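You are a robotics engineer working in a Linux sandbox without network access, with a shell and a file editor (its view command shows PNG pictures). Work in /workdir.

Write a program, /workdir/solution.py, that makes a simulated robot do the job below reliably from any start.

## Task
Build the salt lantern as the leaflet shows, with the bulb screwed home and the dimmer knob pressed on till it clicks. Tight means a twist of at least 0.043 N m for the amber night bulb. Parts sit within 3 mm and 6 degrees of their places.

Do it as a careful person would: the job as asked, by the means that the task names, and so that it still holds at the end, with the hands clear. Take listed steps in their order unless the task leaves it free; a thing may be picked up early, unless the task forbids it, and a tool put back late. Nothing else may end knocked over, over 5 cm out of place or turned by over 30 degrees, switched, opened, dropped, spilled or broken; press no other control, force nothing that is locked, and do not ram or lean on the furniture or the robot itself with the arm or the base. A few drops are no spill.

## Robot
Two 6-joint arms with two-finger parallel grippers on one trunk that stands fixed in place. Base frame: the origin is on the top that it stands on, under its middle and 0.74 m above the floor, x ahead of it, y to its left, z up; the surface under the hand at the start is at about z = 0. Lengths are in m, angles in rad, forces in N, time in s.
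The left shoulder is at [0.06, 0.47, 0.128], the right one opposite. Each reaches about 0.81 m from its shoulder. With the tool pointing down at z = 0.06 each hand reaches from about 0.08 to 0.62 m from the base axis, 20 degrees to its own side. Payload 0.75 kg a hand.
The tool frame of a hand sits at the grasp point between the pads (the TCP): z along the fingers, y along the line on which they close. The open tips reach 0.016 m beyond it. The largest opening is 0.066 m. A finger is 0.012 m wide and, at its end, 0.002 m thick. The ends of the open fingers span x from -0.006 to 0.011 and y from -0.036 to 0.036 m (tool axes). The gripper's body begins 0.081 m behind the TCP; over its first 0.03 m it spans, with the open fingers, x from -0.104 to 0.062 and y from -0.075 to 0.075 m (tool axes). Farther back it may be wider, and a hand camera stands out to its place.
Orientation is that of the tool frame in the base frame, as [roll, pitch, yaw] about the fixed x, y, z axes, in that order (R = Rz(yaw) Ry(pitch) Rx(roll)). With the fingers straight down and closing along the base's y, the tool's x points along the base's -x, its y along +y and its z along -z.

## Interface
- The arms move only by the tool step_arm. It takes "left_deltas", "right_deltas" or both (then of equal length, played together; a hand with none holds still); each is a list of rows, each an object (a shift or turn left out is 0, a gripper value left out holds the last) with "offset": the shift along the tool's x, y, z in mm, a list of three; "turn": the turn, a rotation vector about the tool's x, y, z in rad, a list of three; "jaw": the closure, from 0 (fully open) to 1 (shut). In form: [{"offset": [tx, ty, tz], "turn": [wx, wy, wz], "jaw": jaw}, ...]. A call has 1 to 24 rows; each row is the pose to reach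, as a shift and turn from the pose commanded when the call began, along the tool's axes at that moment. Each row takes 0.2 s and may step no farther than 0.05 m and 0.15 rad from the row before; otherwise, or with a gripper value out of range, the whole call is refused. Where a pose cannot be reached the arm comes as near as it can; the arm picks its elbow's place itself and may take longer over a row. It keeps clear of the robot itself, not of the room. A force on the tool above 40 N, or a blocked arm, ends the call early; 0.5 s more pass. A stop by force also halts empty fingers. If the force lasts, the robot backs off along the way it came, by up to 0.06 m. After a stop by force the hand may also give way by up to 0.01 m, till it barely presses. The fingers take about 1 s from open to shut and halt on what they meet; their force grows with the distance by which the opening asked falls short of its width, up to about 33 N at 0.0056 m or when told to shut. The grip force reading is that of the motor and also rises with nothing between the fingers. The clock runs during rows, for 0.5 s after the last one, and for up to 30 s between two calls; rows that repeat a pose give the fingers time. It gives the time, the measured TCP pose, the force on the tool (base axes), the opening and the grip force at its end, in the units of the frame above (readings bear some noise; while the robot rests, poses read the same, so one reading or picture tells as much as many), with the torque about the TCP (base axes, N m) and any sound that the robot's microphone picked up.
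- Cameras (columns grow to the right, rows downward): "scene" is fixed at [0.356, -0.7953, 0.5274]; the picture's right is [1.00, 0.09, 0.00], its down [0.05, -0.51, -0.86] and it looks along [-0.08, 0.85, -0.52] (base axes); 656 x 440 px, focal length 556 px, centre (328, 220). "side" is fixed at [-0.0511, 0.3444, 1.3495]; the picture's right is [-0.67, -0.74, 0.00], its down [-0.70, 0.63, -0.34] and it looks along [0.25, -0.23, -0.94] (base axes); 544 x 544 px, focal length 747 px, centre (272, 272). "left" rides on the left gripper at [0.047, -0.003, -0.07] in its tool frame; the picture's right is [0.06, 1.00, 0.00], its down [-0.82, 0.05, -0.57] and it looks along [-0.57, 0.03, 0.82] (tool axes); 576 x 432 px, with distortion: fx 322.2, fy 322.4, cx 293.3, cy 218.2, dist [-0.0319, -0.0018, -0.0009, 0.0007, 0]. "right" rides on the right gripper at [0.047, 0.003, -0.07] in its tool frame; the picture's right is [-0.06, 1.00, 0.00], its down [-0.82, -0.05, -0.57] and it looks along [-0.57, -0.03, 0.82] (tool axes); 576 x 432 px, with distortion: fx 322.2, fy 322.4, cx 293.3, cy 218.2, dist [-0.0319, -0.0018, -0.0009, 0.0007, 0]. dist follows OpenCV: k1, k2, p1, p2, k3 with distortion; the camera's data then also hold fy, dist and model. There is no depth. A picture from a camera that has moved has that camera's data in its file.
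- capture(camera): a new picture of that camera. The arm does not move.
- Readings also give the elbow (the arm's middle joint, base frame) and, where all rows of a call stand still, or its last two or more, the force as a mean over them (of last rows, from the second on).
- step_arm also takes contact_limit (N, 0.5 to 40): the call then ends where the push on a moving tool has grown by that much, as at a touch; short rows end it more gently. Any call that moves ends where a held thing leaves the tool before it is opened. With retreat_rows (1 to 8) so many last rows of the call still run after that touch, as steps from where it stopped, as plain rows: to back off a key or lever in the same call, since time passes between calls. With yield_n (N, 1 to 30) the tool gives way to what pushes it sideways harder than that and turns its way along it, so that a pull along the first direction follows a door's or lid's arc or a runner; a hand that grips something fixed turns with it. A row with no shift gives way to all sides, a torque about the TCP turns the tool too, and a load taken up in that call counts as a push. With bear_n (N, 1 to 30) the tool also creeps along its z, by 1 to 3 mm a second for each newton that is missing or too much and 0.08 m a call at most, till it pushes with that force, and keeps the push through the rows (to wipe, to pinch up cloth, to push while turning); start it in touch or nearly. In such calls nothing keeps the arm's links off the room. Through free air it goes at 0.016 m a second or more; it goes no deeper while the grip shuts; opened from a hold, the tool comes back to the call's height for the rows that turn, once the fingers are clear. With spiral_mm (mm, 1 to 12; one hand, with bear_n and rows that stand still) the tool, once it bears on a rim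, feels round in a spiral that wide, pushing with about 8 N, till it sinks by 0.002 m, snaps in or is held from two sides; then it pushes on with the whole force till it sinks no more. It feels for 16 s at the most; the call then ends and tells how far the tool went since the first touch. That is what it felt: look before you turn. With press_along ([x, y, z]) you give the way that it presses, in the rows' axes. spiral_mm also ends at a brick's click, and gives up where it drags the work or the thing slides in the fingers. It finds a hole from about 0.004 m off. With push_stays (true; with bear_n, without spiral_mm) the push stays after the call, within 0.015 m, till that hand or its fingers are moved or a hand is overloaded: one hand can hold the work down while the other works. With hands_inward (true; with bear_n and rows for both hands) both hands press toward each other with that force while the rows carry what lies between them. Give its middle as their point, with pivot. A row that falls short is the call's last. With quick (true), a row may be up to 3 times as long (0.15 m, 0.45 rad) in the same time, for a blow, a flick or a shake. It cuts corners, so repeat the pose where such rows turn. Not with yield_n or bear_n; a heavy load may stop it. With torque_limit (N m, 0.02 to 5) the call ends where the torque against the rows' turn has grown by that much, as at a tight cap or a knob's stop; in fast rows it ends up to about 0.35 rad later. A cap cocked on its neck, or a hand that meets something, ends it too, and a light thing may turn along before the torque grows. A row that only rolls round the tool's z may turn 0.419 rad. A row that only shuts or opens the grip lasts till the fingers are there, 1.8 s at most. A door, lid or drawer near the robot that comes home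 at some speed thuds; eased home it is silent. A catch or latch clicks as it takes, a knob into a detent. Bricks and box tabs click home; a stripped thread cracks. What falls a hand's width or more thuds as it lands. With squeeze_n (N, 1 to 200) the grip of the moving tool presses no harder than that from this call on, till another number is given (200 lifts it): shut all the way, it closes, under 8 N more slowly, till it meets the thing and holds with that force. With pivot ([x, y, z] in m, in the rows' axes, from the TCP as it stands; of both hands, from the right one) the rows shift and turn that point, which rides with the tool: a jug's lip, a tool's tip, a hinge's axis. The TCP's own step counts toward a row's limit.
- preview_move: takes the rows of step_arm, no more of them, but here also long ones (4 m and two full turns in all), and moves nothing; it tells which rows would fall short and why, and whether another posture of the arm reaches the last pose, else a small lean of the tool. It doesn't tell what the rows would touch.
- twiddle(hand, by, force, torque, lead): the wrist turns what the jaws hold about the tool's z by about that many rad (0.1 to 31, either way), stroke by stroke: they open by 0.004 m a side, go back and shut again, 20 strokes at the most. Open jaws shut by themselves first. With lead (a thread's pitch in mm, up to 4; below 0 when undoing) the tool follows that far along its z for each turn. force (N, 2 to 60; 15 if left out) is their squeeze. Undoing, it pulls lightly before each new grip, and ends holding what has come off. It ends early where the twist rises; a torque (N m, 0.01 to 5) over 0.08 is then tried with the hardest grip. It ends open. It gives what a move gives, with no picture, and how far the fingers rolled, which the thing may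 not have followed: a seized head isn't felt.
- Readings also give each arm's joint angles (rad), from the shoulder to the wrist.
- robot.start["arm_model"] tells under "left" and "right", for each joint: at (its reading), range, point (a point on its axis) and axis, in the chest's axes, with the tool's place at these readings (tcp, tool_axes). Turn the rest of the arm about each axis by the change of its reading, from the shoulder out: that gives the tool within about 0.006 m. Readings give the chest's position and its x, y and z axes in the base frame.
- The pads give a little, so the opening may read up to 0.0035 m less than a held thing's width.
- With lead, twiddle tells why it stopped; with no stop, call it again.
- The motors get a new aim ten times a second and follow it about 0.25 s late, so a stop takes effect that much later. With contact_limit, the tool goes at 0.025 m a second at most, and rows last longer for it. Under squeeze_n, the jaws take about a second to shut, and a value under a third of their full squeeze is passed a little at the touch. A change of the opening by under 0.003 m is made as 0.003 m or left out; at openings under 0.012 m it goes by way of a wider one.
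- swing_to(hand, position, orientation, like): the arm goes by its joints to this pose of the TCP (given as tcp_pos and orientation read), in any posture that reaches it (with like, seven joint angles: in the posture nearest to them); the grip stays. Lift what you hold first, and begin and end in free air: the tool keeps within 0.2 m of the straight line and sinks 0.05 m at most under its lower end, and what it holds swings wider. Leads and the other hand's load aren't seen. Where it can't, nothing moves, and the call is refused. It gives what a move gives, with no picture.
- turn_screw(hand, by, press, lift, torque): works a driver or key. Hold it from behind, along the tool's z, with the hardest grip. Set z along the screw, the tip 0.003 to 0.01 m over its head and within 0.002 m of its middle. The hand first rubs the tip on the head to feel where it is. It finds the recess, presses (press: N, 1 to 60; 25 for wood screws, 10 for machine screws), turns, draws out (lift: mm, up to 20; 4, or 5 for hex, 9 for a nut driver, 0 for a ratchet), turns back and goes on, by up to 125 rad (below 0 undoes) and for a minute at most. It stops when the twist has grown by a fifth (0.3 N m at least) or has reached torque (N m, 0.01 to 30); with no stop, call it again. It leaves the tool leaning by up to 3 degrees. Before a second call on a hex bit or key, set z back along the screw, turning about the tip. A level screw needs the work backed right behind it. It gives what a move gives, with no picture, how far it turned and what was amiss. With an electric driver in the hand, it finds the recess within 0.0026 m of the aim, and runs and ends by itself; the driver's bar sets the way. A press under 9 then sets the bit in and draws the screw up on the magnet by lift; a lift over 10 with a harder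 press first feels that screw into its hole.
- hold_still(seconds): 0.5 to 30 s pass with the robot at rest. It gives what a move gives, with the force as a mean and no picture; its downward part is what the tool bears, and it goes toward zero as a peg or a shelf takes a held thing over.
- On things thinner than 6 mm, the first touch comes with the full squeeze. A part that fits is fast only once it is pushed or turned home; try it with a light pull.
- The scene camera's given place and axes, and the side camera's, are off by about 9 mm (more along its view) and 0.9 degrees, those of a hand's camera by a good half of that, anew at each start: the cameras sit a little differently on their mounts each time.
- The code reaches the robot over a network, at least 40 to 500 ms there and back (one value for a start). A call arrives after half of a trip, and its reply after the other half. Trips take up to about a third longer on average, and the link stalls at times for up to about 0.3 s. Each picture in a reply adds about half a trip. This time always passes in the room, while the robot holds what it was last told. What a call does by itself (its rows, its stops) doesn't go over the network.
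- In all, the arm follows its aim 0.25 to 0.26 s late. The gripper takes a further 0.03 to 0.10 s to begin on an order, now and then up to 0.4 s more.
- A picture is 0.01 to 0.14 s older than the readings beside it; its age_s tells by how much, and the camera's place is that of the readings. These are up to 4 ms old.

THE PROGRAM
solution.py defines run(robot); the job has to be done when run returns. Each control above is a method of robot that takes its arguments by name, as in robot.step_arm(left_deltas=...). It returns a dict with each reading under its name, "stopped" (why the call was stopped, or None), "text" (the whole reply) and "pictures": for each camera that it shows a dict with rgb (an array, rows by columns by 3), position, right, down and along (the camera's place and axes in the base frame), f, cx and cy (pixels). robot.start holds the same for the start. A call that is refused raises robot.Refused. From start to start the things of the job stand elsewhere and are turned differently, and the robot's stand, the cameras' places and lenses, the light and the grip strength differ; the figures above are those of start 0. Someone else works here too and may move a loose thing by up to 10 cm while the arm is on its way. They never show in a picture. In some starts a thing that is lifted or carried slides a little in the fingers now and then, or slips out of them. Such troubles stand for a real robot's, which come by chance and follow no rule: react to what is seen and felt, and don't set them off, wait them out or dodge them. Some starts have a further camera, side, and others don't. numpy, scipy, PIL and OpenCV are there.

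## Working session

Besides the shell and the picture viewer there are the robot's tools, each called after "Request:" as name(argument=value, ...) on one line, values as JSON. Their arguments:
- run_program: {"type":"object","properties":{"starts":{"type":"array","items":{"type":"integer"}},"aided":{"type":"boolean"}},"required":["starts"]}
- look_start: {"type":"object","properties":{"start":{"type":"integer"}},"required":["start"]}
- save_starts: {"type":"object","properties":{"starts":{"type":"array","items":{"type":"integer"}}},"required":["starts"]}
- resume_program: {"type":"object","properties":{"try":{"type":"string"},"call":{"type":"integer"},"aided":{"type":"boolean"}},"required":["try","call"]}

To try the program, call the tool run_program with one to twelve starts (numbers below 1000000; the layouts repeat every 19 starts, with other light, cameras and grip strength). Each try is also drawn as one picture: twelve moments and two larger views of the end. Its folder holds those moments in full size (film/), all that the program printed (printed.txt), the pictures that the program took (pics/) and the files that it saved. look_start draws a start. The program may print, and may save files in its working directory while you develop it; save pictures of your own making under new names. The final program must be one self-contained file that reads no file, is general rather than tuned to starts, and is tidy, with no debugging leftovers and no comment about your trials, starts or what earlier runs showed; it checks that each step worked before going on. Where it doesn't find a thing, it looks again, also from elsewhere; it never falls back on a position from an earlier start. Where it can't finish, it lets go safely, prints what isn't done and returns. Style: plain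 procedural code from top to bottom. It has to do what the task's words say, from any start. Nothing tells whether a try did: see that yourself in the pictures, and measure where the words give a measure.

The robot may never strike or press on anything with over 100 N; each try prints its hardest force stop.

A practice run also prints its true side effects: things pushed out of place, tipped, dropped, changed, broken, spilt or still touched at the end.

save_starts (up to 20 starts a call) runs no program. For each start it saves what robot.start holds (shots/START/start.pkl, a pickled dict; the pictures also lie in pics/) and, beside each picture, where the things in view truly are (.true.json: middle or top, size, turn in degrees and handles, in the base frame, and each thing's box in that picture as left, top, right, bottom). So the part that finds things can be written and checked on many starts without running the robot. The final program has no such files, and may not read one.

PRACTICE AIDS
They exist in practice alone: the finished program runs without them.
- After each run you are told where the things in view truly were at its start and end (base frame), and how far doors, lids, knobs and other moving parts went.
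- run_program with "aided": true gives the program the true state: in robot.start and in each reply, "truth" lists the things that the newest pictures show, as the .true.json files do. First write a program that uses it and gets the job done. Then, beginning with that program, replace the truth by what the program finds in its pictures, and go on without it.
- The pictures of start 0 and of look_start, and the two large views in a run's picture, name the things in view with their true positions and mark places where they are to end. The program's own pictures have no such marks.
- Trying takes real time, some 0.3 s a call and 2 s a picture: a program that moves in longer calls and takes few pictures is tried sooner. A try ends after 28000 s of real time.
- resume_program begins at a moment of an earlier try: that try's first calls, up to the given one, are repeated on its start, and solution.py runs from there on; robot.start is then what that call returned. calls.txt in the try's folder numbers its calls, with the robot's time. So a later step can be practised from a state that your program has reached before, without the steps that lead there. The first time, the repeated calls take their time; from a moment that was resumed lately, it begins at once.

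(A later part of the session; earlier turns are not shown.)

```bash
cd /workdir; cat src/h_grip.py
```

```text
# ---------------------------------------------------------------- choosing a grip

PAD = np.array([0.002, 0.0, 0.008])
TIP = np.array([0.0025, 0.0, 0.016])
DOWN = np.diag([-1.0, 1.0, -1.0])
WIDTH = {'knob': 0.026, 'reflector': 0.052, 'bulb': 0.026, 'post': 0.026, 'tile': 0.012, 'roof': 0.0515, 'dome': 0.054}
OPENING = {'knob': 0.046, 'reflector': WIDEST, 'bulb': 0.039, 'post': 0.044, 'tile': 0.024, 'roof': 0.063, 'dome': WIDEST}
WAIST = {'knob': 0.012, 'reflector': 0.0105, 'dome': 0.018, 'bulb': 0.026}
DEPTHS = ((0.0, 0.044), (0.4, 0.030), (1.0, 0.018))
ROUND = flat(0.0, 0.0, 0.0, np.arange(24) * 15 * DEG)


def grip(point, bearing, tilt):
    """The tool's pose, in a part's axes, with the pads at the point. With tilt above 0 the camera is uppermost."""
    return pose(point, spun(bearing, 2) @ DOWN @ spun(tilt * DEG, 1)) @ pose(-PAD)


def post_grip(high, k, tilt):
    """The pads lie beside the groove that they would else sink into."""
    return grip((-0.005 * (1 - k % 2), 0.005 * (k % 2), high), k * np.pi / 2, tilt)


def grips_of(kind):
    """Pairs of a cost and a grip with which a part can be built in."""
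    if kind in ('knob', 'reflector', 'dome'):
        return [((t / 25) ** 2, grip((0, 0, WAIST[kind] + abs(t) * 0.02 * MM), 0, t)) for t in range(-40, 41, 10)]
    if kind == 'bulb':
        return [(cost, pose((0, 0, high + PAD[2]), DOWN)) for cost, high in ((0.0, 0.041), (0.8, 0.045))]
    if kind == 'post':
        return [((t / 30) ** 2 + cost, post_grip(POST_HIGH - down, k, t))
                for cost, down in DEPTHS for k in range(4) for t in range(-50, 51, 10)]
    if kind == 'tile':
        return [((t / 30) ** 2 + cost, grip((0, 0, TILE_HIGH - down), side * np.pi / 2, t))
                for cost, down in DEPTHS for side in (-1, 1) for t in range(-40, 41, 10)]
    return [((t / 20) ** 2, turn(z=k * np.pi / 2) @ grip((0, 0.0473, 0.0095), side, t))
            for k in range(4) for side in (0, np.pi) for t in range(-30, 31, 10)]


def any_grips(kind):
    """Pairs of a cost and a grip with which a part can be taken up however it lies, and be handed over."""
    tilts = range(-165, 181, 15)
    if kind in LOOSE:
        heights = ((0.0, WAIST[kind]), (0.6, 0.042))[:1 + (kind == 'bulb')]
        return [(cost + 150 * out, grip((0, 0, high), 0, t) @ shift(z=-out))
                for cost, high in heights for out in (0, 0.0035) for t in tilts]
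    if kind == 'post':
        return [(abs(z - 0.04) * 15, post_grip(z, k, t))
                for z in (0.02, 0.04, 0.065, 0.095) for k in range(4) for t in tilts]
    if kind == 'tile':
        return [(0.0, grip((0, 0, TILE_HIGH / 2), side * np.pi / 2, t) @ shift(z=-out))
                for out in (0.01, 0.03) for side in (-1, 1) for t in tilts]
    return [(cost, over @ hold) for cost, hold in grips_of(kind) for over in (np.eye(4), shift(z=ROOF_HIGH) @ turn(x=np.pi))]


def fits_hand(kind, hold):
    """Whether the part keeps clear of the gripper's body and the camera in this grip."""
    solids = np.array([np.r_[s[:3], np.eye(3).ravel(), s[3:]] for s in SHAPES[kind]['solids']])
    return (depth_to(solids, apply(hold, BODY_BALLS[:, :3])) - BODY_BALLS[:, 3]).min() > 0.007


def depth_of(kind, hold):
    """How far the part reaches back between the fingers, from their tips."""
    solids = SHAPES[kind]['solids']
    rims = np.vstack([solids[:, :3] + solids[:, 3:6] * corner for corner in np.column_stack(grid_of(*[(-1, 1)] * 3))])
    return float(np.clip(0.016 - apply(inv(hold), rims)[:, 2].min(), 0.015, 0.06))


def reach_cost(job, hand, tools, rise):
    """The strain of tool poses together with that of the same poses raised, and drawn back."""
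    low, high, back = (joints_to(job, hand, poses) for poses in (tools, shift(z=rise) @ tools, tools @ shift(z=-0.06)))
    return (strain_of(low) + 0.5 * strain_of(high) + 0.3 * np.minimum(strain_of(back), 12)
            + np.where(np.abs(low - high).max(-1) > 0.3 + 8 * rise, np.inf, 0))


def cheapest_clear(job, hand, tools, costs, rise, solids, balls, limit=np.inf):
    """Of these tool poses, the cost and index of the best one that the hand can come down to without touching."""
    best = (limit, None)
    for i in np.argsort(costs):
        if costs[i] >= best[0]:
            break
        way = np.array([tools[i], shift(z=0.006) @ tools[i], shift(z=rise / 2) @ tools[i], shift(z=rise) @ tools[i],
                        tools[i] @ shift(z=-0.02), tools[i] @ shift(z=-0.04), tools[i] @ shift(z=-0.06)])
        room = clearances(job, hand, joints_to(job, hand, way), solids, balls)
        total = costs[i] + 4 * max(0, 1 - room[1:].min() / 0.009) ** 2
        if room.min() > 0 and total < best[0]:
            best = (total, i)
    return best


def fixed_obstacles(job, hand, name):
    return obstacles(job, hand, [n for n in job['scene'] if n == name or kind_of(chain(job['scene'], n)[-1]) in HANDS])


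def spins_of(kind):
    return ROUND if kind in LOOSE else ROUND[:1]


def takes_of(job, name, hand, grips):
    """The costs of the grips that fit, the grips, the part's equal turns, and the cost of reaching each at each turn."""
    kind, at = kind_of(name), world_of(job['scene'], name)
    spins = spins_of(kind)
    base, holds = (np.array(column) for column in zip(*[g for g in grips if fits_hand(kind, g[1])]))
    tools = at @ spins @ holds[:, None]
    before = tools @ np.array([[shift(z=-depth_of(kind, hold) - 0.012)] for hold in holds])
    slant = np.abs(tools[..., 2, 1])
    costs = reach_cost(job, hand, tools, 0.03) + 3 * slant
    for failed in job['failed grips']:
        costs += 3 * (np.abs(tools - failed) < (0.2, 0.2, 0.2, 0.015)).all((2, 3))
    possible = (slant < (0.75 if kind == 'tile' else 0.6)) & (tools[..., 2, 2] < -0.3)
    possible &= np.isfinite(strain_of(joints_to(job, hand, before)))
    return base, holds, spins, np.where(possible, costs, np.inf)


def plan_grip(job, name, seats, rise):
    """The cost, hand and grip that take a part from where it is to one of the seats (poses in the world's axes).
    The grip is in the part's axes."""
    kind, at = kind_of(name), world_of(job['scene'], name)
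    best = (np.inf, None, None)
    for hand in HANDS:
        solids, balls = fixed_obstacles(job, hand, name), hand_balls(OPENING[kind], WIDTH[kind])
        base, holds, spins, take_costs = takes_of(job, name, hand, grips_of(kind))
        put_costs = reach_cost(job, hand, seats @ holds[:, None], rise)
        least = base + take_costs.min(1) + put_costs.min(1)
        for g in np.argsort(least):
            if least[g] >= best[0]:
                break
            take, i = cheapest_clear(job, hand, at @ spins @ holds[g], take_costs[g], 0.03, solids, balls)
            if i is not None:
                costs = base[g] + take + put_costs[g]
                total, j = cheapest_clear(job, hand, seats @ holds[g], costs, rise, solids, balls, best[0])
                if j is not None:
                    best = (total, hand, spins[i] @ holds[g])
    return best


def final_grips(job, name, hand, seats, rise):
    """Pairs of a cost and a grip with which this hand can bring a part to one of the seats."""
    kind = kind_of(name)
    solids, balls = fixed_obstacles(job, hand, name), hand_balls(OPENING[kind], WIDTH[kind])
    found = []
    for base, hold in grips_of(kind):
        if fits_hand(kind, hold):
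            costs = base + reach_cost(job, hand, seats @ hold, rise)
            cost, j = cheapest_clear(job, hand, seats @ hold, costs, rise, solids, balls)
            if j is not None:
                found.append((cost, hold))
    return sorted(found, key=lambda pair: pair[0])[:30]


def room_between(kind, first, second):
    """How near two hands come when one takes a part, with the second grip, from the other."""
    def swept(hold, gap, backs):
        balls = hand_balls(gap)
        return np.vstack([np.c_[apply(hold @ shift(z=-back), balls[:, :3]), balls[:, 3]] for back in backs])

    gaps = []
    for staying, moving in ((first, second), (second, first)):
        a, b = swept(staying, WIDTH[kind], (0,)), swept(moving, OPENING[kind], (0, 0.012, 0.03, 0.06))
        gaps.append((np.linalg.norm(a[:, None, :3] - b[:, :3], axis=2) - a[:, 3:] - b[:, 3]).min())
    return min(gaps)


def plan_handover(job, name, giver, first, grips):
    """The cost, the giver's tool pose and the taker's grip (one of these) for passing a part on in the air."""
    kind, taker = kind_of(name), OTHER[giver]
    options = []
    for cost, hold in grips:
        for spin in spins_of(kind)[::2]:
            room = room_between(kind, first, spin @ hold)
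            if room > 0.0005:
                options.append((cost + 6 * max(0, 1 - room / 0.009) ** 2, spin @ hold))
    if not options:
        return np.inf, None, None
    x, y, z, bearing, lean, roll = grid_of((0.21, 0.28, 0.35), (-0.1, 0.0, 0.1), (0.15, 0.21, 0.28),
                                           np.arange(-4, 5) * 20 * DEG, np.arange(6) * 20 * DEG, np.arange(12) * 30 * DEG)
    bearing = bearing + np.arctan2(y - SHOULDER[taker][1], x - SHOULDER[taker][0])
    tools = pose(np.c_[x, y, z], spun(bearing, 2) @ spun(np.pi - lean, 1) @ spun(roll, 2))
    costs = 8 * z + lean ** 2 + sum(strain_of(joints_to(job, taker, tools @ shift(z=-back))) for back in (0, 0.06))
    tools, costs = tools[np.argsort(costs)[:6000]], np.sort(costs)[:6000]
    solids = fixed_obstacles(job, giver, name)
    best = (np.inf, None, None)
    for cost, hold in sorted(options, key=lambda pair: pair[0])[:8]:
        others = tools @ inv(hold) @ first
        totals = cost + costs + sum(strain_of(joints_to(job, giver, others @ shift(z=-back))) for back in (0, 0.06))
        apart = WRIST_TO_TCP * (others[:, 1, 2] - tools[:, 1, 2]) * np.sign(SHOULDER[taker][1])
        totals[apart < 0.12] = np.inf
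        for some in np.array_split(np.argsort(totals)[:600], 12):
            if totals[some[0]] >= best[0]:
                break
            for hand, poses, grasp in ((taker, tools, hold), (giver, others, first)):
                balls = np.vstack([hand_balls(OPENING[kind]), part_balls(kind, inv(grasp))])
                for back in (0, 0.045, 0.09):
                    room = clearances(job, hand, joints_to(job, hand, poses[some] @ shift(z=-back)), solids, balls)
                    totals[some[room < 0.025 - back / 10]] = np.inf
            i = some[np.argmin(totals[some])]
            if totals[i] < best[0]:
                best = (totals[i], others[i], hold)
    return best


def can_pass(kind, first, second):
    return any(first[:3, 2] @ hold[:3, 2] > -0.6 and room_between(kind, first, hold) > 0.005
               for hold in spins_of(kind)[::6] @ second)


def one_step_back(kind, grips):
    """From each hand's pairs of a cost and a grip, those from which a part can be handed over to one of them."""
    found = {}
    for hand in HANDS:
        later = grips[OTHER[hand]][:8]
        pairs = [(7 + base + next((cost for cost, then in later if can_pass(kind, hold, then)), np.inf), hold)
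                 for base, hold in any_grips(kind) if later and fits_hand(kind, hold)]
        found[hand] = sorted([pair for pair in pairs if np.isfinite(pair[0])], key=lambda pair: pair[0])
    return found


def plan_passing(job, name, starts, seats, rise):
    """The best first handover toward a grip that suits a seat, at once or after one or two more. Starts are triples of
    a cost, a hand and its grip, cheapest first. Gives the whole cost, the start's index, the giver's tool pose and
    the taker's grip."""
    grips = {hand: final_grips(job, name, hand, seats, rise) for hand in HANDS}
    best = (np.inf, 0, None, None)
    for more in range(3):
        for i, (cost, giver, first) in enumerate(starts):
            if cost + 2 + 7 * more < best[0]:
                passing, tool, hold = plan_handover(job, name, giver, first, grips[OTHER[giver]])
                if cost + passing < best[0]:
                    best = (cost + passing, i, tool, hold)
        if more == 2 or best[0] < starts[0][0] + 9 + 7 * more:
            return best
        grips = one_step_back(kind_of(name), grips)


def ways_to_take(job, name):
    """Triples of a cost, a hand and a grip with which a part can be taken up as it lies, cheapest first."""
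    kind, at = kind_of(name), world_of(job['scene'], name)
    found = []
    for hand in HANDS:
        solids, balls = fixed_obstacles(job, hand, name), hand_balls(OPENING[kind])
        base, holds, spins, costs = takes_of(job, name, hand, any_grips(kind))
        tools = at @ spins @ holds[:, None]
        costs = costs + base[:, None] + 2 * (1 + tools[..., 2, 2])
        for g in np.argsort(costs.min(1))[:40]:
            cost, i = cheapest_clear(job, hand, tools[g], costs[g], 0.03, solids, balls)
            if i is not None:
                found.append((cost, hand, spins[i] @ holds[g]))
    return sorted(found, key=lambda way: way[0])


def plan_relay(job, name, seats, rise):
    """The cost, hand and grip for taking a part up so that it can be handed on till it can be brought to a seat."""
    ways = ways_to_take(job, name)
    if not ways:
        return np.inf, None, None
    cost, i, _, _ = plan_passing(job, name, ways, seats, rise)
    return (min(cost, 40), *ways[i][1:])


def plan_seat(job, name, seats, rise):
    """The cost and index of the seat that suits the grip on a held part best; the index is None if none does."""
    hand = job['scene'][name]['parent']
    tools = shift(z=0.004) @ seats @ inv(job['scene'][name]['at'])
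    return cheapest_clear(job, hand, tools, reach_cost(job, hand, tools, rise), rise, fixed_obstacles(job, hand, name),
                          hand_balls(job[hand]['gap'], min(WIDEST, job[hand]['gap'] + 0.012)))


def seats_of(kind, k=0):
    """Where a part belongs, in the plinth's axes, in all its equal turns; and the height over that at which it first
    meets what takes it."""
    quarter = turn(z=k * np.pi / 2)
    roof = POST_HIGH - HOLE_DEEP
    return {'knob': (shift(y=SHAFT_AT) @ ROUND, SHAFT_HIGH),
            'reflector': (ROUND, SOCKET_HIGH),
            'bulb': (shift(z=SOCKET_HIGH - 0.014) @ ROUND, 0.014),
            'post': (quarter @ shift(POST_REACH, -POST_REACH, -HOLE_DEEP) @ ROUND[:1], HOLE_DEEP),
            'tile': (quarter @ shift(0.0562) @ ROUND[::12], roof),
            'roof': (shift(z=roof) @ ROUND[::6], 0.010),
            'dome': (shift(z=roof + ROOF_HIGH - 0.008) @ ROUND, 0.008)}[kind]
```

```bash
cd /workdir; cat src/j_steps.py; cat src/i_raise.py
```

```text
# ---------------------------------------------------------------- the steps

COUNT = {'knob': 1, 'reflector': 1, 'bulb': 1, 'post': 4, 'tile': 4, 'roof': 1, 'dome': 1}
TIGHT = 0.065
PITCH = 2.8
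STROKE = 3.2


def open_seats(job, kind):
    return [k for k in range(COUNT[kind]) if (kind, k) not in job['built']]


def world_seats(job, kind, k):
    """A seat's equal poses in the world's axes, and the height from which a part is brought down to it."""
    seats, entry = seats_of(kind, k)
    return world_of(job['scene'], 'plinth') @ seats, entry + 0.012


def find_again(job, name):
    """Searches for a thing that is gone, beginning where it was last seen. It may have been moved, or have fallen."""
    if not is_lost(job, name):
        return True
    fallen = name not in job['scene']
    last = (job['last seen'].get(name, job['scene']['board']['at']) if fallen else world_of(job['scene'], name))[:3, 3]
    if fallen or kind_of(name) in BOXES:
        return find_fallen(job, name, last) or (name in LOOSE and find_things(job, [name]))
    return find_things(job, [name], last) or (name in LOOSE and find_fallen(job, name, last))


def make_room(job, name):
    """Moves a loose part that lies close to this one to a free place; tells whether there was one."""
    def middle(part):
        return apply(world_of(job['scene'], part), SHAPES[kind_of(part)]['solids'][0, :3])

    near = [(np.linalg.norm(middle(other) - middle(name)), other) for other in LOOSE
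            if other != name and is_known(job, other) and other not in job['built'].values()]
    for distance, other in sorted(near):
        ways = ways_to_take(job, other) if distance < 0.08 else []
        if ways:
            park(job, OTHER[ways[0][1]])
            pick_up(job, other, *ways[0][1:])
            lift(job, ways[0][1], 0.03)
            look(job, ways[0][1])
            set_aside(job, other)
            return True
    return False


def take_part(job, kind):
    """Takes up the next part: for the open seat that is hardest to reach, the one that suits it best. Fallen parts come
    first, and last those that could not be taken before."""
    if kind == 'bulb' and kind in job['scene']:
        job['scene'][kind]['missing'] = True
    names = [name for name in PARTS if kind_of(name) == kind and name not in job['built'].values()]
    names = [name for name in names if find_again(job, name)]
    demand(names, f'the {kind} is not to be found')
    names = [name for name in names if name not in job['put off']] or names
    names = [name for name in names if job['scene'][name].get('fallen')] or names
    plans = [min([(*plan_grip(job, name, *world_seats(job, kind, k)), name, k) for name in names], key=lambda plan: plan[0])
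             for k in open_seats(job, kind)]
    cost, hand, hold, name, k = max(plans, key=lambda plan: plan[0])
    if cost > 6:
        relay = plan_relay(job, name, *world_seats(job, kind, k))
        cost, hand, hold = min((cost, hand, hold), relay, key=lambda plan: plan[0])
    if cost > 25 and make_room(job, name):
        raise Setback(f'another part lay in the way of the {kind}')
    if hand:
        park(job, OTHER[hand])
        pick_up(job, name, hand, hold)
    elif kind == 'tile' and abs(world_of(job['scene'], name)[2, 0]) > 0.5:
        hand = raise_tile(job, name)
    else:
        forget(job, name)
        job['put off'].append(name)
        raise Setback(f'the {kind} seems to lie where the hands cannot take it')
    job['meant for'] = k
    lift(job, hand, 0.03)
    look(job, hand)
    return name


def seat_for(job, name):
    """The number and pose of an open seat that the held part can be brought to with the present grip, or None."""
    kind = kind_of(name)
    if kind == 'bulb' and job['scene'][name]['at'][2, 2] > -np.cos(7 * DEG):
        return None
    options = [(*plan_seat(job, name, *world_seats(job, kind, k)), k) for k in open_seats(job, kind)]
    cost, i, k = min(options, key=lambda option: option[0] - 3 * (option[2] == job['meant for']))
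    return (k, seats_of(kind, k)[0][i]) if cost < 8 else None


def turn_bulb(job, hand, angle):
    """Turns the bulb between the fingers by this angle at most; tells whether the twist rose."""
    reply = take_in(job, job['robot'].twiddle(hand=hand, by=angle, force=SQUEEZE['bulb'], torque=TIGHT,
                                              lead=PITCH * np.sign(angle)))
    lose_aim(job, hand)
    return 'twist' in str(reply['stopped'])


def off_home(job, name, seat):
    """How far a part that was let go is from its seat: sideways, above, and in lean."""
    off = six_of(inv(seat) @ job['scene'][name]['at'])
    return np.linalg.norm(off[:2]), off[2], np.linalg.norm(off[3:5])


def build_in(job, kind):
    """Brings one part of this kind to its seat. The bulb gets its first turn."""
    scene = job['scene']
    if held_part(job) and kind_of(held_part(job)) != kind:
        set_aside(job, held_part(job))
    name = held_part(job) or take_part(job, kind)
    for _ in range(3):
        if not seat_for(job, name):
            hand_over(job, name, *world_seats(job, kind, job['meant for']))
    demand(seat_for(job, name), f'no grip was found that suits the {kind}')
    (k, seat), hand = seat_for(job, name), scene[name]['parent']
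    insert(job, name, seat)
    if kind == 'bulb':
        park(job, OTHER[hand])
        turn_bulb(job, hand, 2 * np.pi)
    let_go(job, name, seat @ shift(z=0.005 * (kind == 'bulb')))
    job['built'][kind, k] = name
    look(job, hand, OTHER[hand])
    aside, above, lean = off_home(job, name, seat)
    unseen = scene[name]['missing'] or (kind == 'dome' and scene[name]['support'] < 0.7)
    if unseen or aside > 0.004 or above > (0.011 if kind == 'bulb' else 0.004) or lean > 6 * DEG:
        unbuild(job, name)
        raise Setback(f'the {kind} is not home')


def come_over(job, name, point, aims, costs, gap):
    """Brings the hand that suits best over a point of a part and looks at it; gives that hand and the best of the aims
    (tool poses from the point)."""
    tools, options = pose(apply(world_of(job['scene'], name), point)) @ aims, []
    for hand in HANDS:
        way = np.abs(joints_to(job, hand, tools) - job[hand]['q']).sum(1)
        totals, solids = costs + reach_cost(job, hand, tools, 0.03) + 0.3 * way, fixed_obstacles(job, hand, name)
        options.append((*cheapest_clear(job, hand, tools, totals, 0.03, solids, hand_balls(gap)), hand))
    _, i, hand = min(options, key=lambda option: option[0])
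    demand(i is not None and park(job, OTHER[hand]), f'the {name} is out of reach')
    set_jaw(job, hand, gap, squeeze_n=200)
    demand(travel(job, hand, joints_to(job, hand, shift(z=0.02 + gap / 2) @ tools[i])), f'there is no way to the {name}')
    try:
        eye_up(job, name, hand)
    except Setback:
        unbuild(job, name)
        raise
    return hand, aims[i]


def press_knob(job):
    """Presses the knob with the shut fingertips, ever harder, till it clicks."""
    tilts = np.repeat([0, -12, 12, -24, 24], len(ROUND)) * DEG
    aims = np.tile(ROUND, (5, 1, 1)) @ pose(axes=DOWN @ spun(tilts, 1)) @ pose(-TIP)
    hand, aim = come_over(job, 'knob', 0.016 * UP, aims, 8 * tilts ** 2, 0.0)
    target = pose(apply(world_of(job['scene'], 'knob'), 0.016 * UP)) @ aim
    slide(job, hand, shift(z=0.004) @ target, 0.004)
    steer(job, hand, target, TIP)
    slide(job, hand, shift(z=-0.002) @ target, 0.0015, free=False)
    for _ in range(8):
        if job['clicked'] or job['reply'][hand + '_force'][2] > 31 or not bear_down(job, hand, 5, TIP):
            break
    lift(job, hand, 0.03)
    demand(job['clicked'], 'the knob did not click')


def roll_wrist(job, hand, angle, sink=0.0, **options):
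    """Rolls the hand with its last joint till that reads this angle, and lets it sink so far meanwhile."""
    arm = job[hand]
    step = np.r_[(joints_to(job, hand, shift(z=-sink) @ true_tool(job, hand)) - arm['q'])[:5], angle - arm['q'][5]]
    return send(job, hand, np.linspace(arm['aim'], arm['aim'] + step, int(abs(step[5]) / 0.14) + 2)[1:], **options)


def run_bulb_down(job, hand, height):
    """Turns the loose bulb in strokes of the wrist, till it is nearly this much lower."""
    sink = PITCH * MM * STROKE / (2 * np.pi)
    for _ in range(min(3, int((height - 0.001) / sink))):
        roll_wrist(job, hand, -STROKE / 2)
        set_jaw(job, hand, 0.0, squeeze_n=SQUEEZE['bulb'])
        send(job, hand, [job[hand]['aim']] * 2)
        is_loose = roll_wrist(job, hand, STROKE / 2, sink, torque_limit=1.5 * TIGHT)
        set_jaw(job, hand, OPENING['bulb'])
        if not is_loose:
            break
    roll_wrist(job, hand, -STROKE / 2)


def tighten_bulb(job):
    """Screws the bulb down till the twist has risen twice running, and looks whether it is home. If it jammed before,
    it is first turned back."""
    scene, seat = job['scene'], seats_of('bulb')[0][0]
    hand, aim = come_over(job, 'bulb', 0.041 * UP, ROUND @ pose(PAD[2] * UP, DOWN), 0.0, OPENING['bulb'])
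    target = pose(apply(world_of(scene, 'plinth'), (scene['bulb']['at'][2, 3] + 0.041) * UP)) @ aim
    slide(job, hand, shift(z=0.01) @ target, 0.005)
    slide(job, hand, target, 0.003)
    steer(job, hand, target, PAD * UP, 0.5 * MM)
    if job['jammed']:
        turn_bulb(job, hand, -3.0)
    else:
        run_bulb_down(job, hand, off_home(job, 'bulb', seat)[1])
    risen = turn_bulb(job, hand, 5.0) and turn_bulb(job, hand, 1.5) and true_tool(job, hand)[2, 3] > target[2, 3] - 0.022
    put(job, 'bulb', seat, doubt_of(0.5, 3, 0.5, 0), 'plinth', doubt_of(0.3, 0.3, 0.3, 0))
    draw_back(job, hand, OPENING['bulb'], 0.04)
    spots = apply(world_of(scene, 'bulb'), np.outer((0.015, 0.04, 0.06), UP))
    go_to_look(job, OTHER[hand], spots, (0.2, 0.25), np.array([30, 40]) * DEG)
    eye_up(job, 'bulb', OTHER[hand], hand)
    job['tight'] = risen and off_home(job, 'bulb', seat)[1] < 0.002
    job['jammed'] = risen and not job['tight']
    demand(job['tight'], 'the bulb is not screwed home')


def check_built(job):
    """Looks from other sides for the built-in parts that a picture missed; one that stays unseen is built in anew."""
    for name in missed_parts(job):
        f, avoid = job['scene'][name], []
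        f['doubt'] = doubt_of(1.5, 2, 1, 1)
        spots = apply(world_of(job['scene'], name), f['form']['edges'][::12, :3])
        hand = 'right' if spots[:, 1].mean() < 0.05 else 'left'
        hand = OTHER[hand] if load_of(job, hand) else hand
        for _ in range(3):
            if f['missing'] and park(job, OTHER[hand]):
                go_to_look(job, hand, spots, (0.24, 0.29), np.array([45, 60, 35]) * DEG, avoid=avoid)
                look(job, hand)
                avoid.append(world_of(job['scene'], hand + ' eye')[:3, 3])
        if f['missing']:
            print(f'A {kind_of(name)} has left its place.')
            unbuild(job, name)


def whats_left(job):
    """The steps that are not done, in the leaflet's order."""
    steps = []
    for kind in COUNT:
        steps += [kind] * len(open_seats(job, kind))
        steps += ['pressing the knob'] * (kind == 'knob' and not job['clicked'])
        steps += ['tightening the bulb'] * (kind == 'bulb' and not job['tight'])
    return steps


def do_step(job, step):
    demand(find_again(job, 'plinth'), 'the plinth is not to be found')
    if step == 'pressing the knob':
        press_knob(job)
    elif step == 'tightening the bulb':
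        tighten_bulb(job)
    else:
        build_in(job, step)


def attempt(job, action, *arguments):
    """Tells whether an action went through."""
    try:
        action(job, *arguments)
    except (Setback, job['robot'].Refused) as setback:
        print(f'Setback: {setback}.')
        return False
    return True


def run(robot):
    job = new_job(robot)
    setbacks = 0 if attempt(job, survey) else np.inf
    while whats_left(job) and setbacks < 9:
        setbacks = 0 if attempt(job, do_step, whats_left(job)[0]) else setbacks + 1
        attempt(job, check_built)
        held = held_part(job)
        if held and (setbacks == 9 or (setbacks % 3 == 0 and kind_of(held) != 'tile')):
            attempt(job, set_aside, held)
    for hand in HANDS:
        attempt(job, park, hand)
    print('Not done: ' + ', '.join(whats_left(job)) + '.' if whats_left(job) else 'The lantern is built.')
# ---------------------------------------------------------------- raising a tile that lies flat
# The jaws cannot span it. It is shoved against a side of the mat, a rack or the plinth, tipped up there with one
# finger, let sink back on to the other and gripped. An edge's axes: origin in its middle, x across the tile, z up.

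TILE_EDGES = ((pose((0, 0, TILE_HIGH), [(0, 0, 1), (0, 1, 0), (-1, 0, 0)]), TILE_HIGH),
              (pose((0, 0.045, TILE_HIGH / 2), [(0, 0, 1), (-1, 0, 0), (0, -1, 0)]), 0.090))
SHOVING_GAP, TIPPING_GAP, CATCHING_GAP = 0.050, 0.022, 0.038
TIPPING_PUSH = 10
EASY_REACH = np.array([0.17, 0.2, 0.0])


def edges_of(at):
    """For each edge of a lying tile: its pose, the way across the tile, and the tile's pose in its axes."""
    at = at @ turn(z=np.pi * (at[2, 0] < 0))
    return [(each @ side, across, inv(side)) for each in (at, at @ TILE_OVER) for side, across in TILE_EDGES]


def levelled(side):
    return flat(*side[:3, 3], yaw_of(side))


def poke(gap, roll, lean, tilt=0.0):
    """The tool's pose, in an edge's level axes, with the foremost side of its fingertips on the edge."""
    axes = DOWN @ spun(roll, 2)
    return pose(axes=spun(-lean, 1) @ axes @ spun(tilt, 1)) @ pose(-TIP - axes[0] * (0.005, gap / 2 + 0.002, 0))


def coming_in(side, hold):
    return [levelled(side) @ shift(-0.008, 0, z) @ hold for z in (0.04, 0.015, 0)]


def tipping(side, across, roll, tilt):
    """An edge's poses while the tile is tipped up about the opposite one, and the tool's; the last are the grip's."""
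    pivot = levelled(side @ shift(across))
    angles = *np.linspace(np.arcsin(-side[2, 0]), 75 * DEG, 9), 72 * DEG
    sides = [pivot @ turn(y=angle) @ shift(-across) for angle in angles]
    tools = [levelled(each) @ poke(TIPPING_GAP, roll, lean, tilt) for each, lean in zip(sides, np.linspace(8, 57, 9) * DEG)]
    return sides, tools + [sides[-1] @ shift(0.026) @ poke(-0.004, roll, np.pi / 2, tilt)]


def way_cost(job, hand, tools, gap, solids):
    """The strain of going through these tool poses; infinite if the hand would come too near the solids."""
    q, balls = joints_to(job, hand, np.array(tools)), hand_balls(gap)
    balls[:, 3] += np.clip(0.08 * (TIP[2] - balls[:, 2]) - 0.003, -0.003, 0.005)
    is_smooth = np.isfinite(strain_of(q).max()) and np.abs(np.diff(q, axis=0)).max() < 1.2
    return strain_of(q).max() if is_smooth and clearances(job, hand, q, solids, balls).min() > 0 else np.inf


def plan_tipping(job, side, across, solids):
    """The cost, hand, roll and tilt for tipping a tile up by this edge."""
    options = []
    for roll, tilt in zip(*grid_of((np.pi / 2, -np.pi / 2), np.arange(-40, 41, 20) * DEG)):
        tools = coming_in(side, poke(TIPPING_GAP, roll, 8 * DEG, tilt)) + tipping(side, across, roll, tilt)[1]
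        options += [(way_cost(job, hand, tools, TIPPING_GAP, solids) + 6 * tilt ** 2, hand, roll, tilt) for hand in HANDS]
    return min(options)


def plan_shove(job, side, goal, solids):
    """The cost, hand, roll and lean for shoving an edge to the goal with both fingertips."""
    options = []
    for roll, lean in zip(*grid_of((0, np.pi), np.array([-10, 5, 25, 45]) * DEG)):
        hold = poke(SHOVING_GAP, roll, lean)
        tools = coming_in(side, hold) + [levelled(blend(side, goal, part)) @ hold for part in np.linspace(0, 1, 6)]
        extra = 2 + 15 * np.linalg.norm((goal - side)[:3, 3]) + 2 * (lean - 0.3) ** 2
        options += [(way_cost(job, hand, tools, SHOVING_GAP, solids) + extra, hand, roll, lean) for hand in HANDS]
    return min(options)


def runs_of(side, across, solids):
    """How far five points of the opposite edge can go level before they meet one of the solids. Its corners may graze."""
    steps = np.arange(0, 0.24, 0.002)
    points = apply(side, [(across, y * MM, z * MM) for y in (-36, -10, 0, 10, 36) for z in (-3, 3)])
    points = points[:, None] + np.outer(steps, levelled(side)[:3, 0])
    met = depth_to(solids, points.reshape(-1, 3)).reshape(5, 2, -1).min(1) < 0.0005
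    return np.where(met.any(1), steps[met.argmax(1)], np.inf)


def squared(side, across, to):
    """An edge's pose when the tile has been turned about its middle till it is square to this pose."""
    middle = pose(apply(side, (across / 2, 0, 0)))
    return middle @ turn(z=wrap(yaw_of(to) - yaw_of(side), np.pi / 2)) @ inv(middle) @ side


def berth_of(job, side, across, solids):
    """Where an edge is when the tile has been shoved square against a side of the board or the plinth; or None."""
    for wall in ('board', 'plinth'):
        square = squared(side, across, world_of(job['scene'], wall))
        runs = runs_of(square, across, obstacles(job, None, [name for name in job['scene'] if name != wall]))[1:4]
        if runs.max() < min(1, runs_of(square, across, solids).min() + 0.005):
            return pose(runs[1] * levelled(square)[:3, 0]) @ square
    return None


def is_berthed(side, berth):
    return (berth is not None and np.linalg.norm((berth - side)[:3, 3]) < 0.009
            and berth[:3, 0] @ side[:3, 0] > np.cos(7 * DEG))


def plan_raising(job, name):
    """The cost of bringing a tile to where it can be tipped up, with two shoves at most; the number of the edge to push
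    first, and its goal. Where there is no such way, any shove is better than none."""
    at, solids = world_of(job['scene'], name), fixed_obstacles(job, None, name)
    rim = np.column_stack(grid_of([0.0], np.linspace(-0.045, 0.045, 7), np.linspace(0, TILE_HIGH, 7)))

    def finish(side, across):
        berth = berth_of(job, side, across, solids)
        cost = np.inf if berth is None else plan_tipping(job, berth, across, solids)[0]
        if np.isfinite(cost) and not is_berthed(side, berth):
            cost += plan_shove(job, side, berth, solids)[0]
        return cost, berth

    plans = [(*finish(side, across), k) for k, (side, across, _) in enumerate(edges_of(at))]
    for k, (side, across, tile) in enumerate(edges_of(at)):
        for start in (side, squared(side, across, job['scene']['board']['at'])):
            for distance in np.arange(0.02, min(0.2, runs_of(start, across, solids).min() - 0.004), 0.025):
                goal = pose(distance * levelled(start)[:3, 0]) @ start
                cost = plan_shove(job, side, goal, solids)[0]
                if cost >= min(plan[0] for plan in plans):
                    break
                sunk = shift(z=min(0, 0.007 - depth_to(solids, apply(goal @ tile, rim)).min())) @ goal @ tile
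                fallback = 40 + 100 * np.linalg.norm(apply(sunk, rim).mean(0) - EASY_REACH) + 5 * job['dice'].random()
                plans.append((cost + min(fallback, *[finish(*each[:2])[0] for each in edges_of(sunk)]), goal, k))
    cost, goal, k = min(plans, key=lambda plan: plan[0])
    return cost, k, goal


def come_to_edge(job, name, k, hand, gap, hold):
    """Brings the fingertips down beside an edge of a lying tile, and gives what edges_of tells of it."""
    def way():
        return joints_to(job, hand, np.array(coming_in(edges_of(world_of(job['scene'], name))[k][0], hold)))

    park(job, OTHER[hand])
    set_jaw(job, hand, gap)
    demand(travel(job, hand, way()[0]), 'there is no way to the tile')
    for step in (1, 2):
        eye_up(job, name, hand)
        demand(glide(job, hand, way()[step:step + 1], 0.003, free=False), 'the fingers do not get beside the tile')
    return edges_of(world_of(job['scene'], name))[k]


def shove(job, name, k, goal):
    scene = job['scene']
    _, hand, roll, lean = plan_shove(job, edges_of(world_of(scene, name))[k][0], goal, fixed_obstacles(job, None, name))
    hold = poke(SHOVING_GAP, roll, lean)
    side, _, tile = come_to_edge(job, name, k, hand, SHOVING_GAP, hold)
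    tools = np.array([levelled(blend(side, goal @ shift(0.002), part)) @ hold for part in np.linspace(0, 1, 8)])
    glide(job, hand, joints_to(job, hand, tools), 0.004, free=False)
    forget(job, name)
    job['last seen'][name] = goal @ tile @ shift(z=TILE_HIGH / 2)
    slide(job, hand, pose(0.04 * UP - 0.012 * goal[:3, 0]) @ true_tool(job, hand), 0.006)


def tip_up(job, name, k):
    """Tips a berthed tile up, pushing it along itself all the while, and takes it."""
    solids = fixed_obstacles(job, None, name)
    side, across, _ = edges_of(world_of(job['scene'], name))[k]
    _, hand, roll, tilt = plan_tipping(job, berth_of(job, side, across, solids), across, solids)
    side, across, tile = come_to_edge(job, name, k, hand, TIPPING_GAP, poke(TIPPING_GAP, roll, 8 * DEG, tilt))
    berth = berth_of(job, side, across, solids)
    demand(is_berthed(side, berth), 'the tile has no backing')
    sides, tools = tipping(berth, across, roll, tilt)
    goals = joints_to(job, hand, np.array(tools))
    pressed = [q + TIPPING_PUSH * each[:3, 0] @ slopes_of(lambda q: apply(true_tool(job, hand, q), TIP), q) / STIFFNESS
               for q, each in zip(goals[:-1], sides)]
    forget(job, name)
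    if glide(job, hand, [goals[0], *pressed, goals[-2]], 0.004, free=False):
        set_jaw(job, hand, CATCHING_GAP)
        slide(job, hand, tools[-1], 0.004, free=False)
        set_jaw(job, hand, 0.0, squeeze_n=200)
        send(job, hand, [job[hand]['aim']] * 3)
    if abs(job[hand]['gap'] + 0.0015 - WIDTH['tile']) > 0.004:
        draw_back(job, hand, CATCHING_GAP, 0.04, 1.0)
        raise Setback('the tile did not tip up')
    put(job, name, inv(tools[-1]) @ sides[-1] @ tile, 0.0, hand)
    job['scene'][name]['width'] = job[hand]['gap']
    return hand


def raise_tile(job, name):
    """Takes up a tile that lies too flat for the jaws; gives the hand that holds it."""
    for _ in range(6):
        cost, k, goal = plan_raising(job, name)
        if not np.isfinite(cost):
            break
        if is_berthed(edges_of(world_of(job['scene'], name))[k][0], goal):
            return tip_up(job, name, k)
        shove(job, name, k, goal)
        demand(find_fallen(job, name, job['last seen'][name][:3, 3]), 'the tile is not to be found')
        demand(not ways_to_take(job, name), 'the tile lies otherwise than expected')
    forget(job, name)
    raise Setback('the tile seems to lie where the hands cannot take it')
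```

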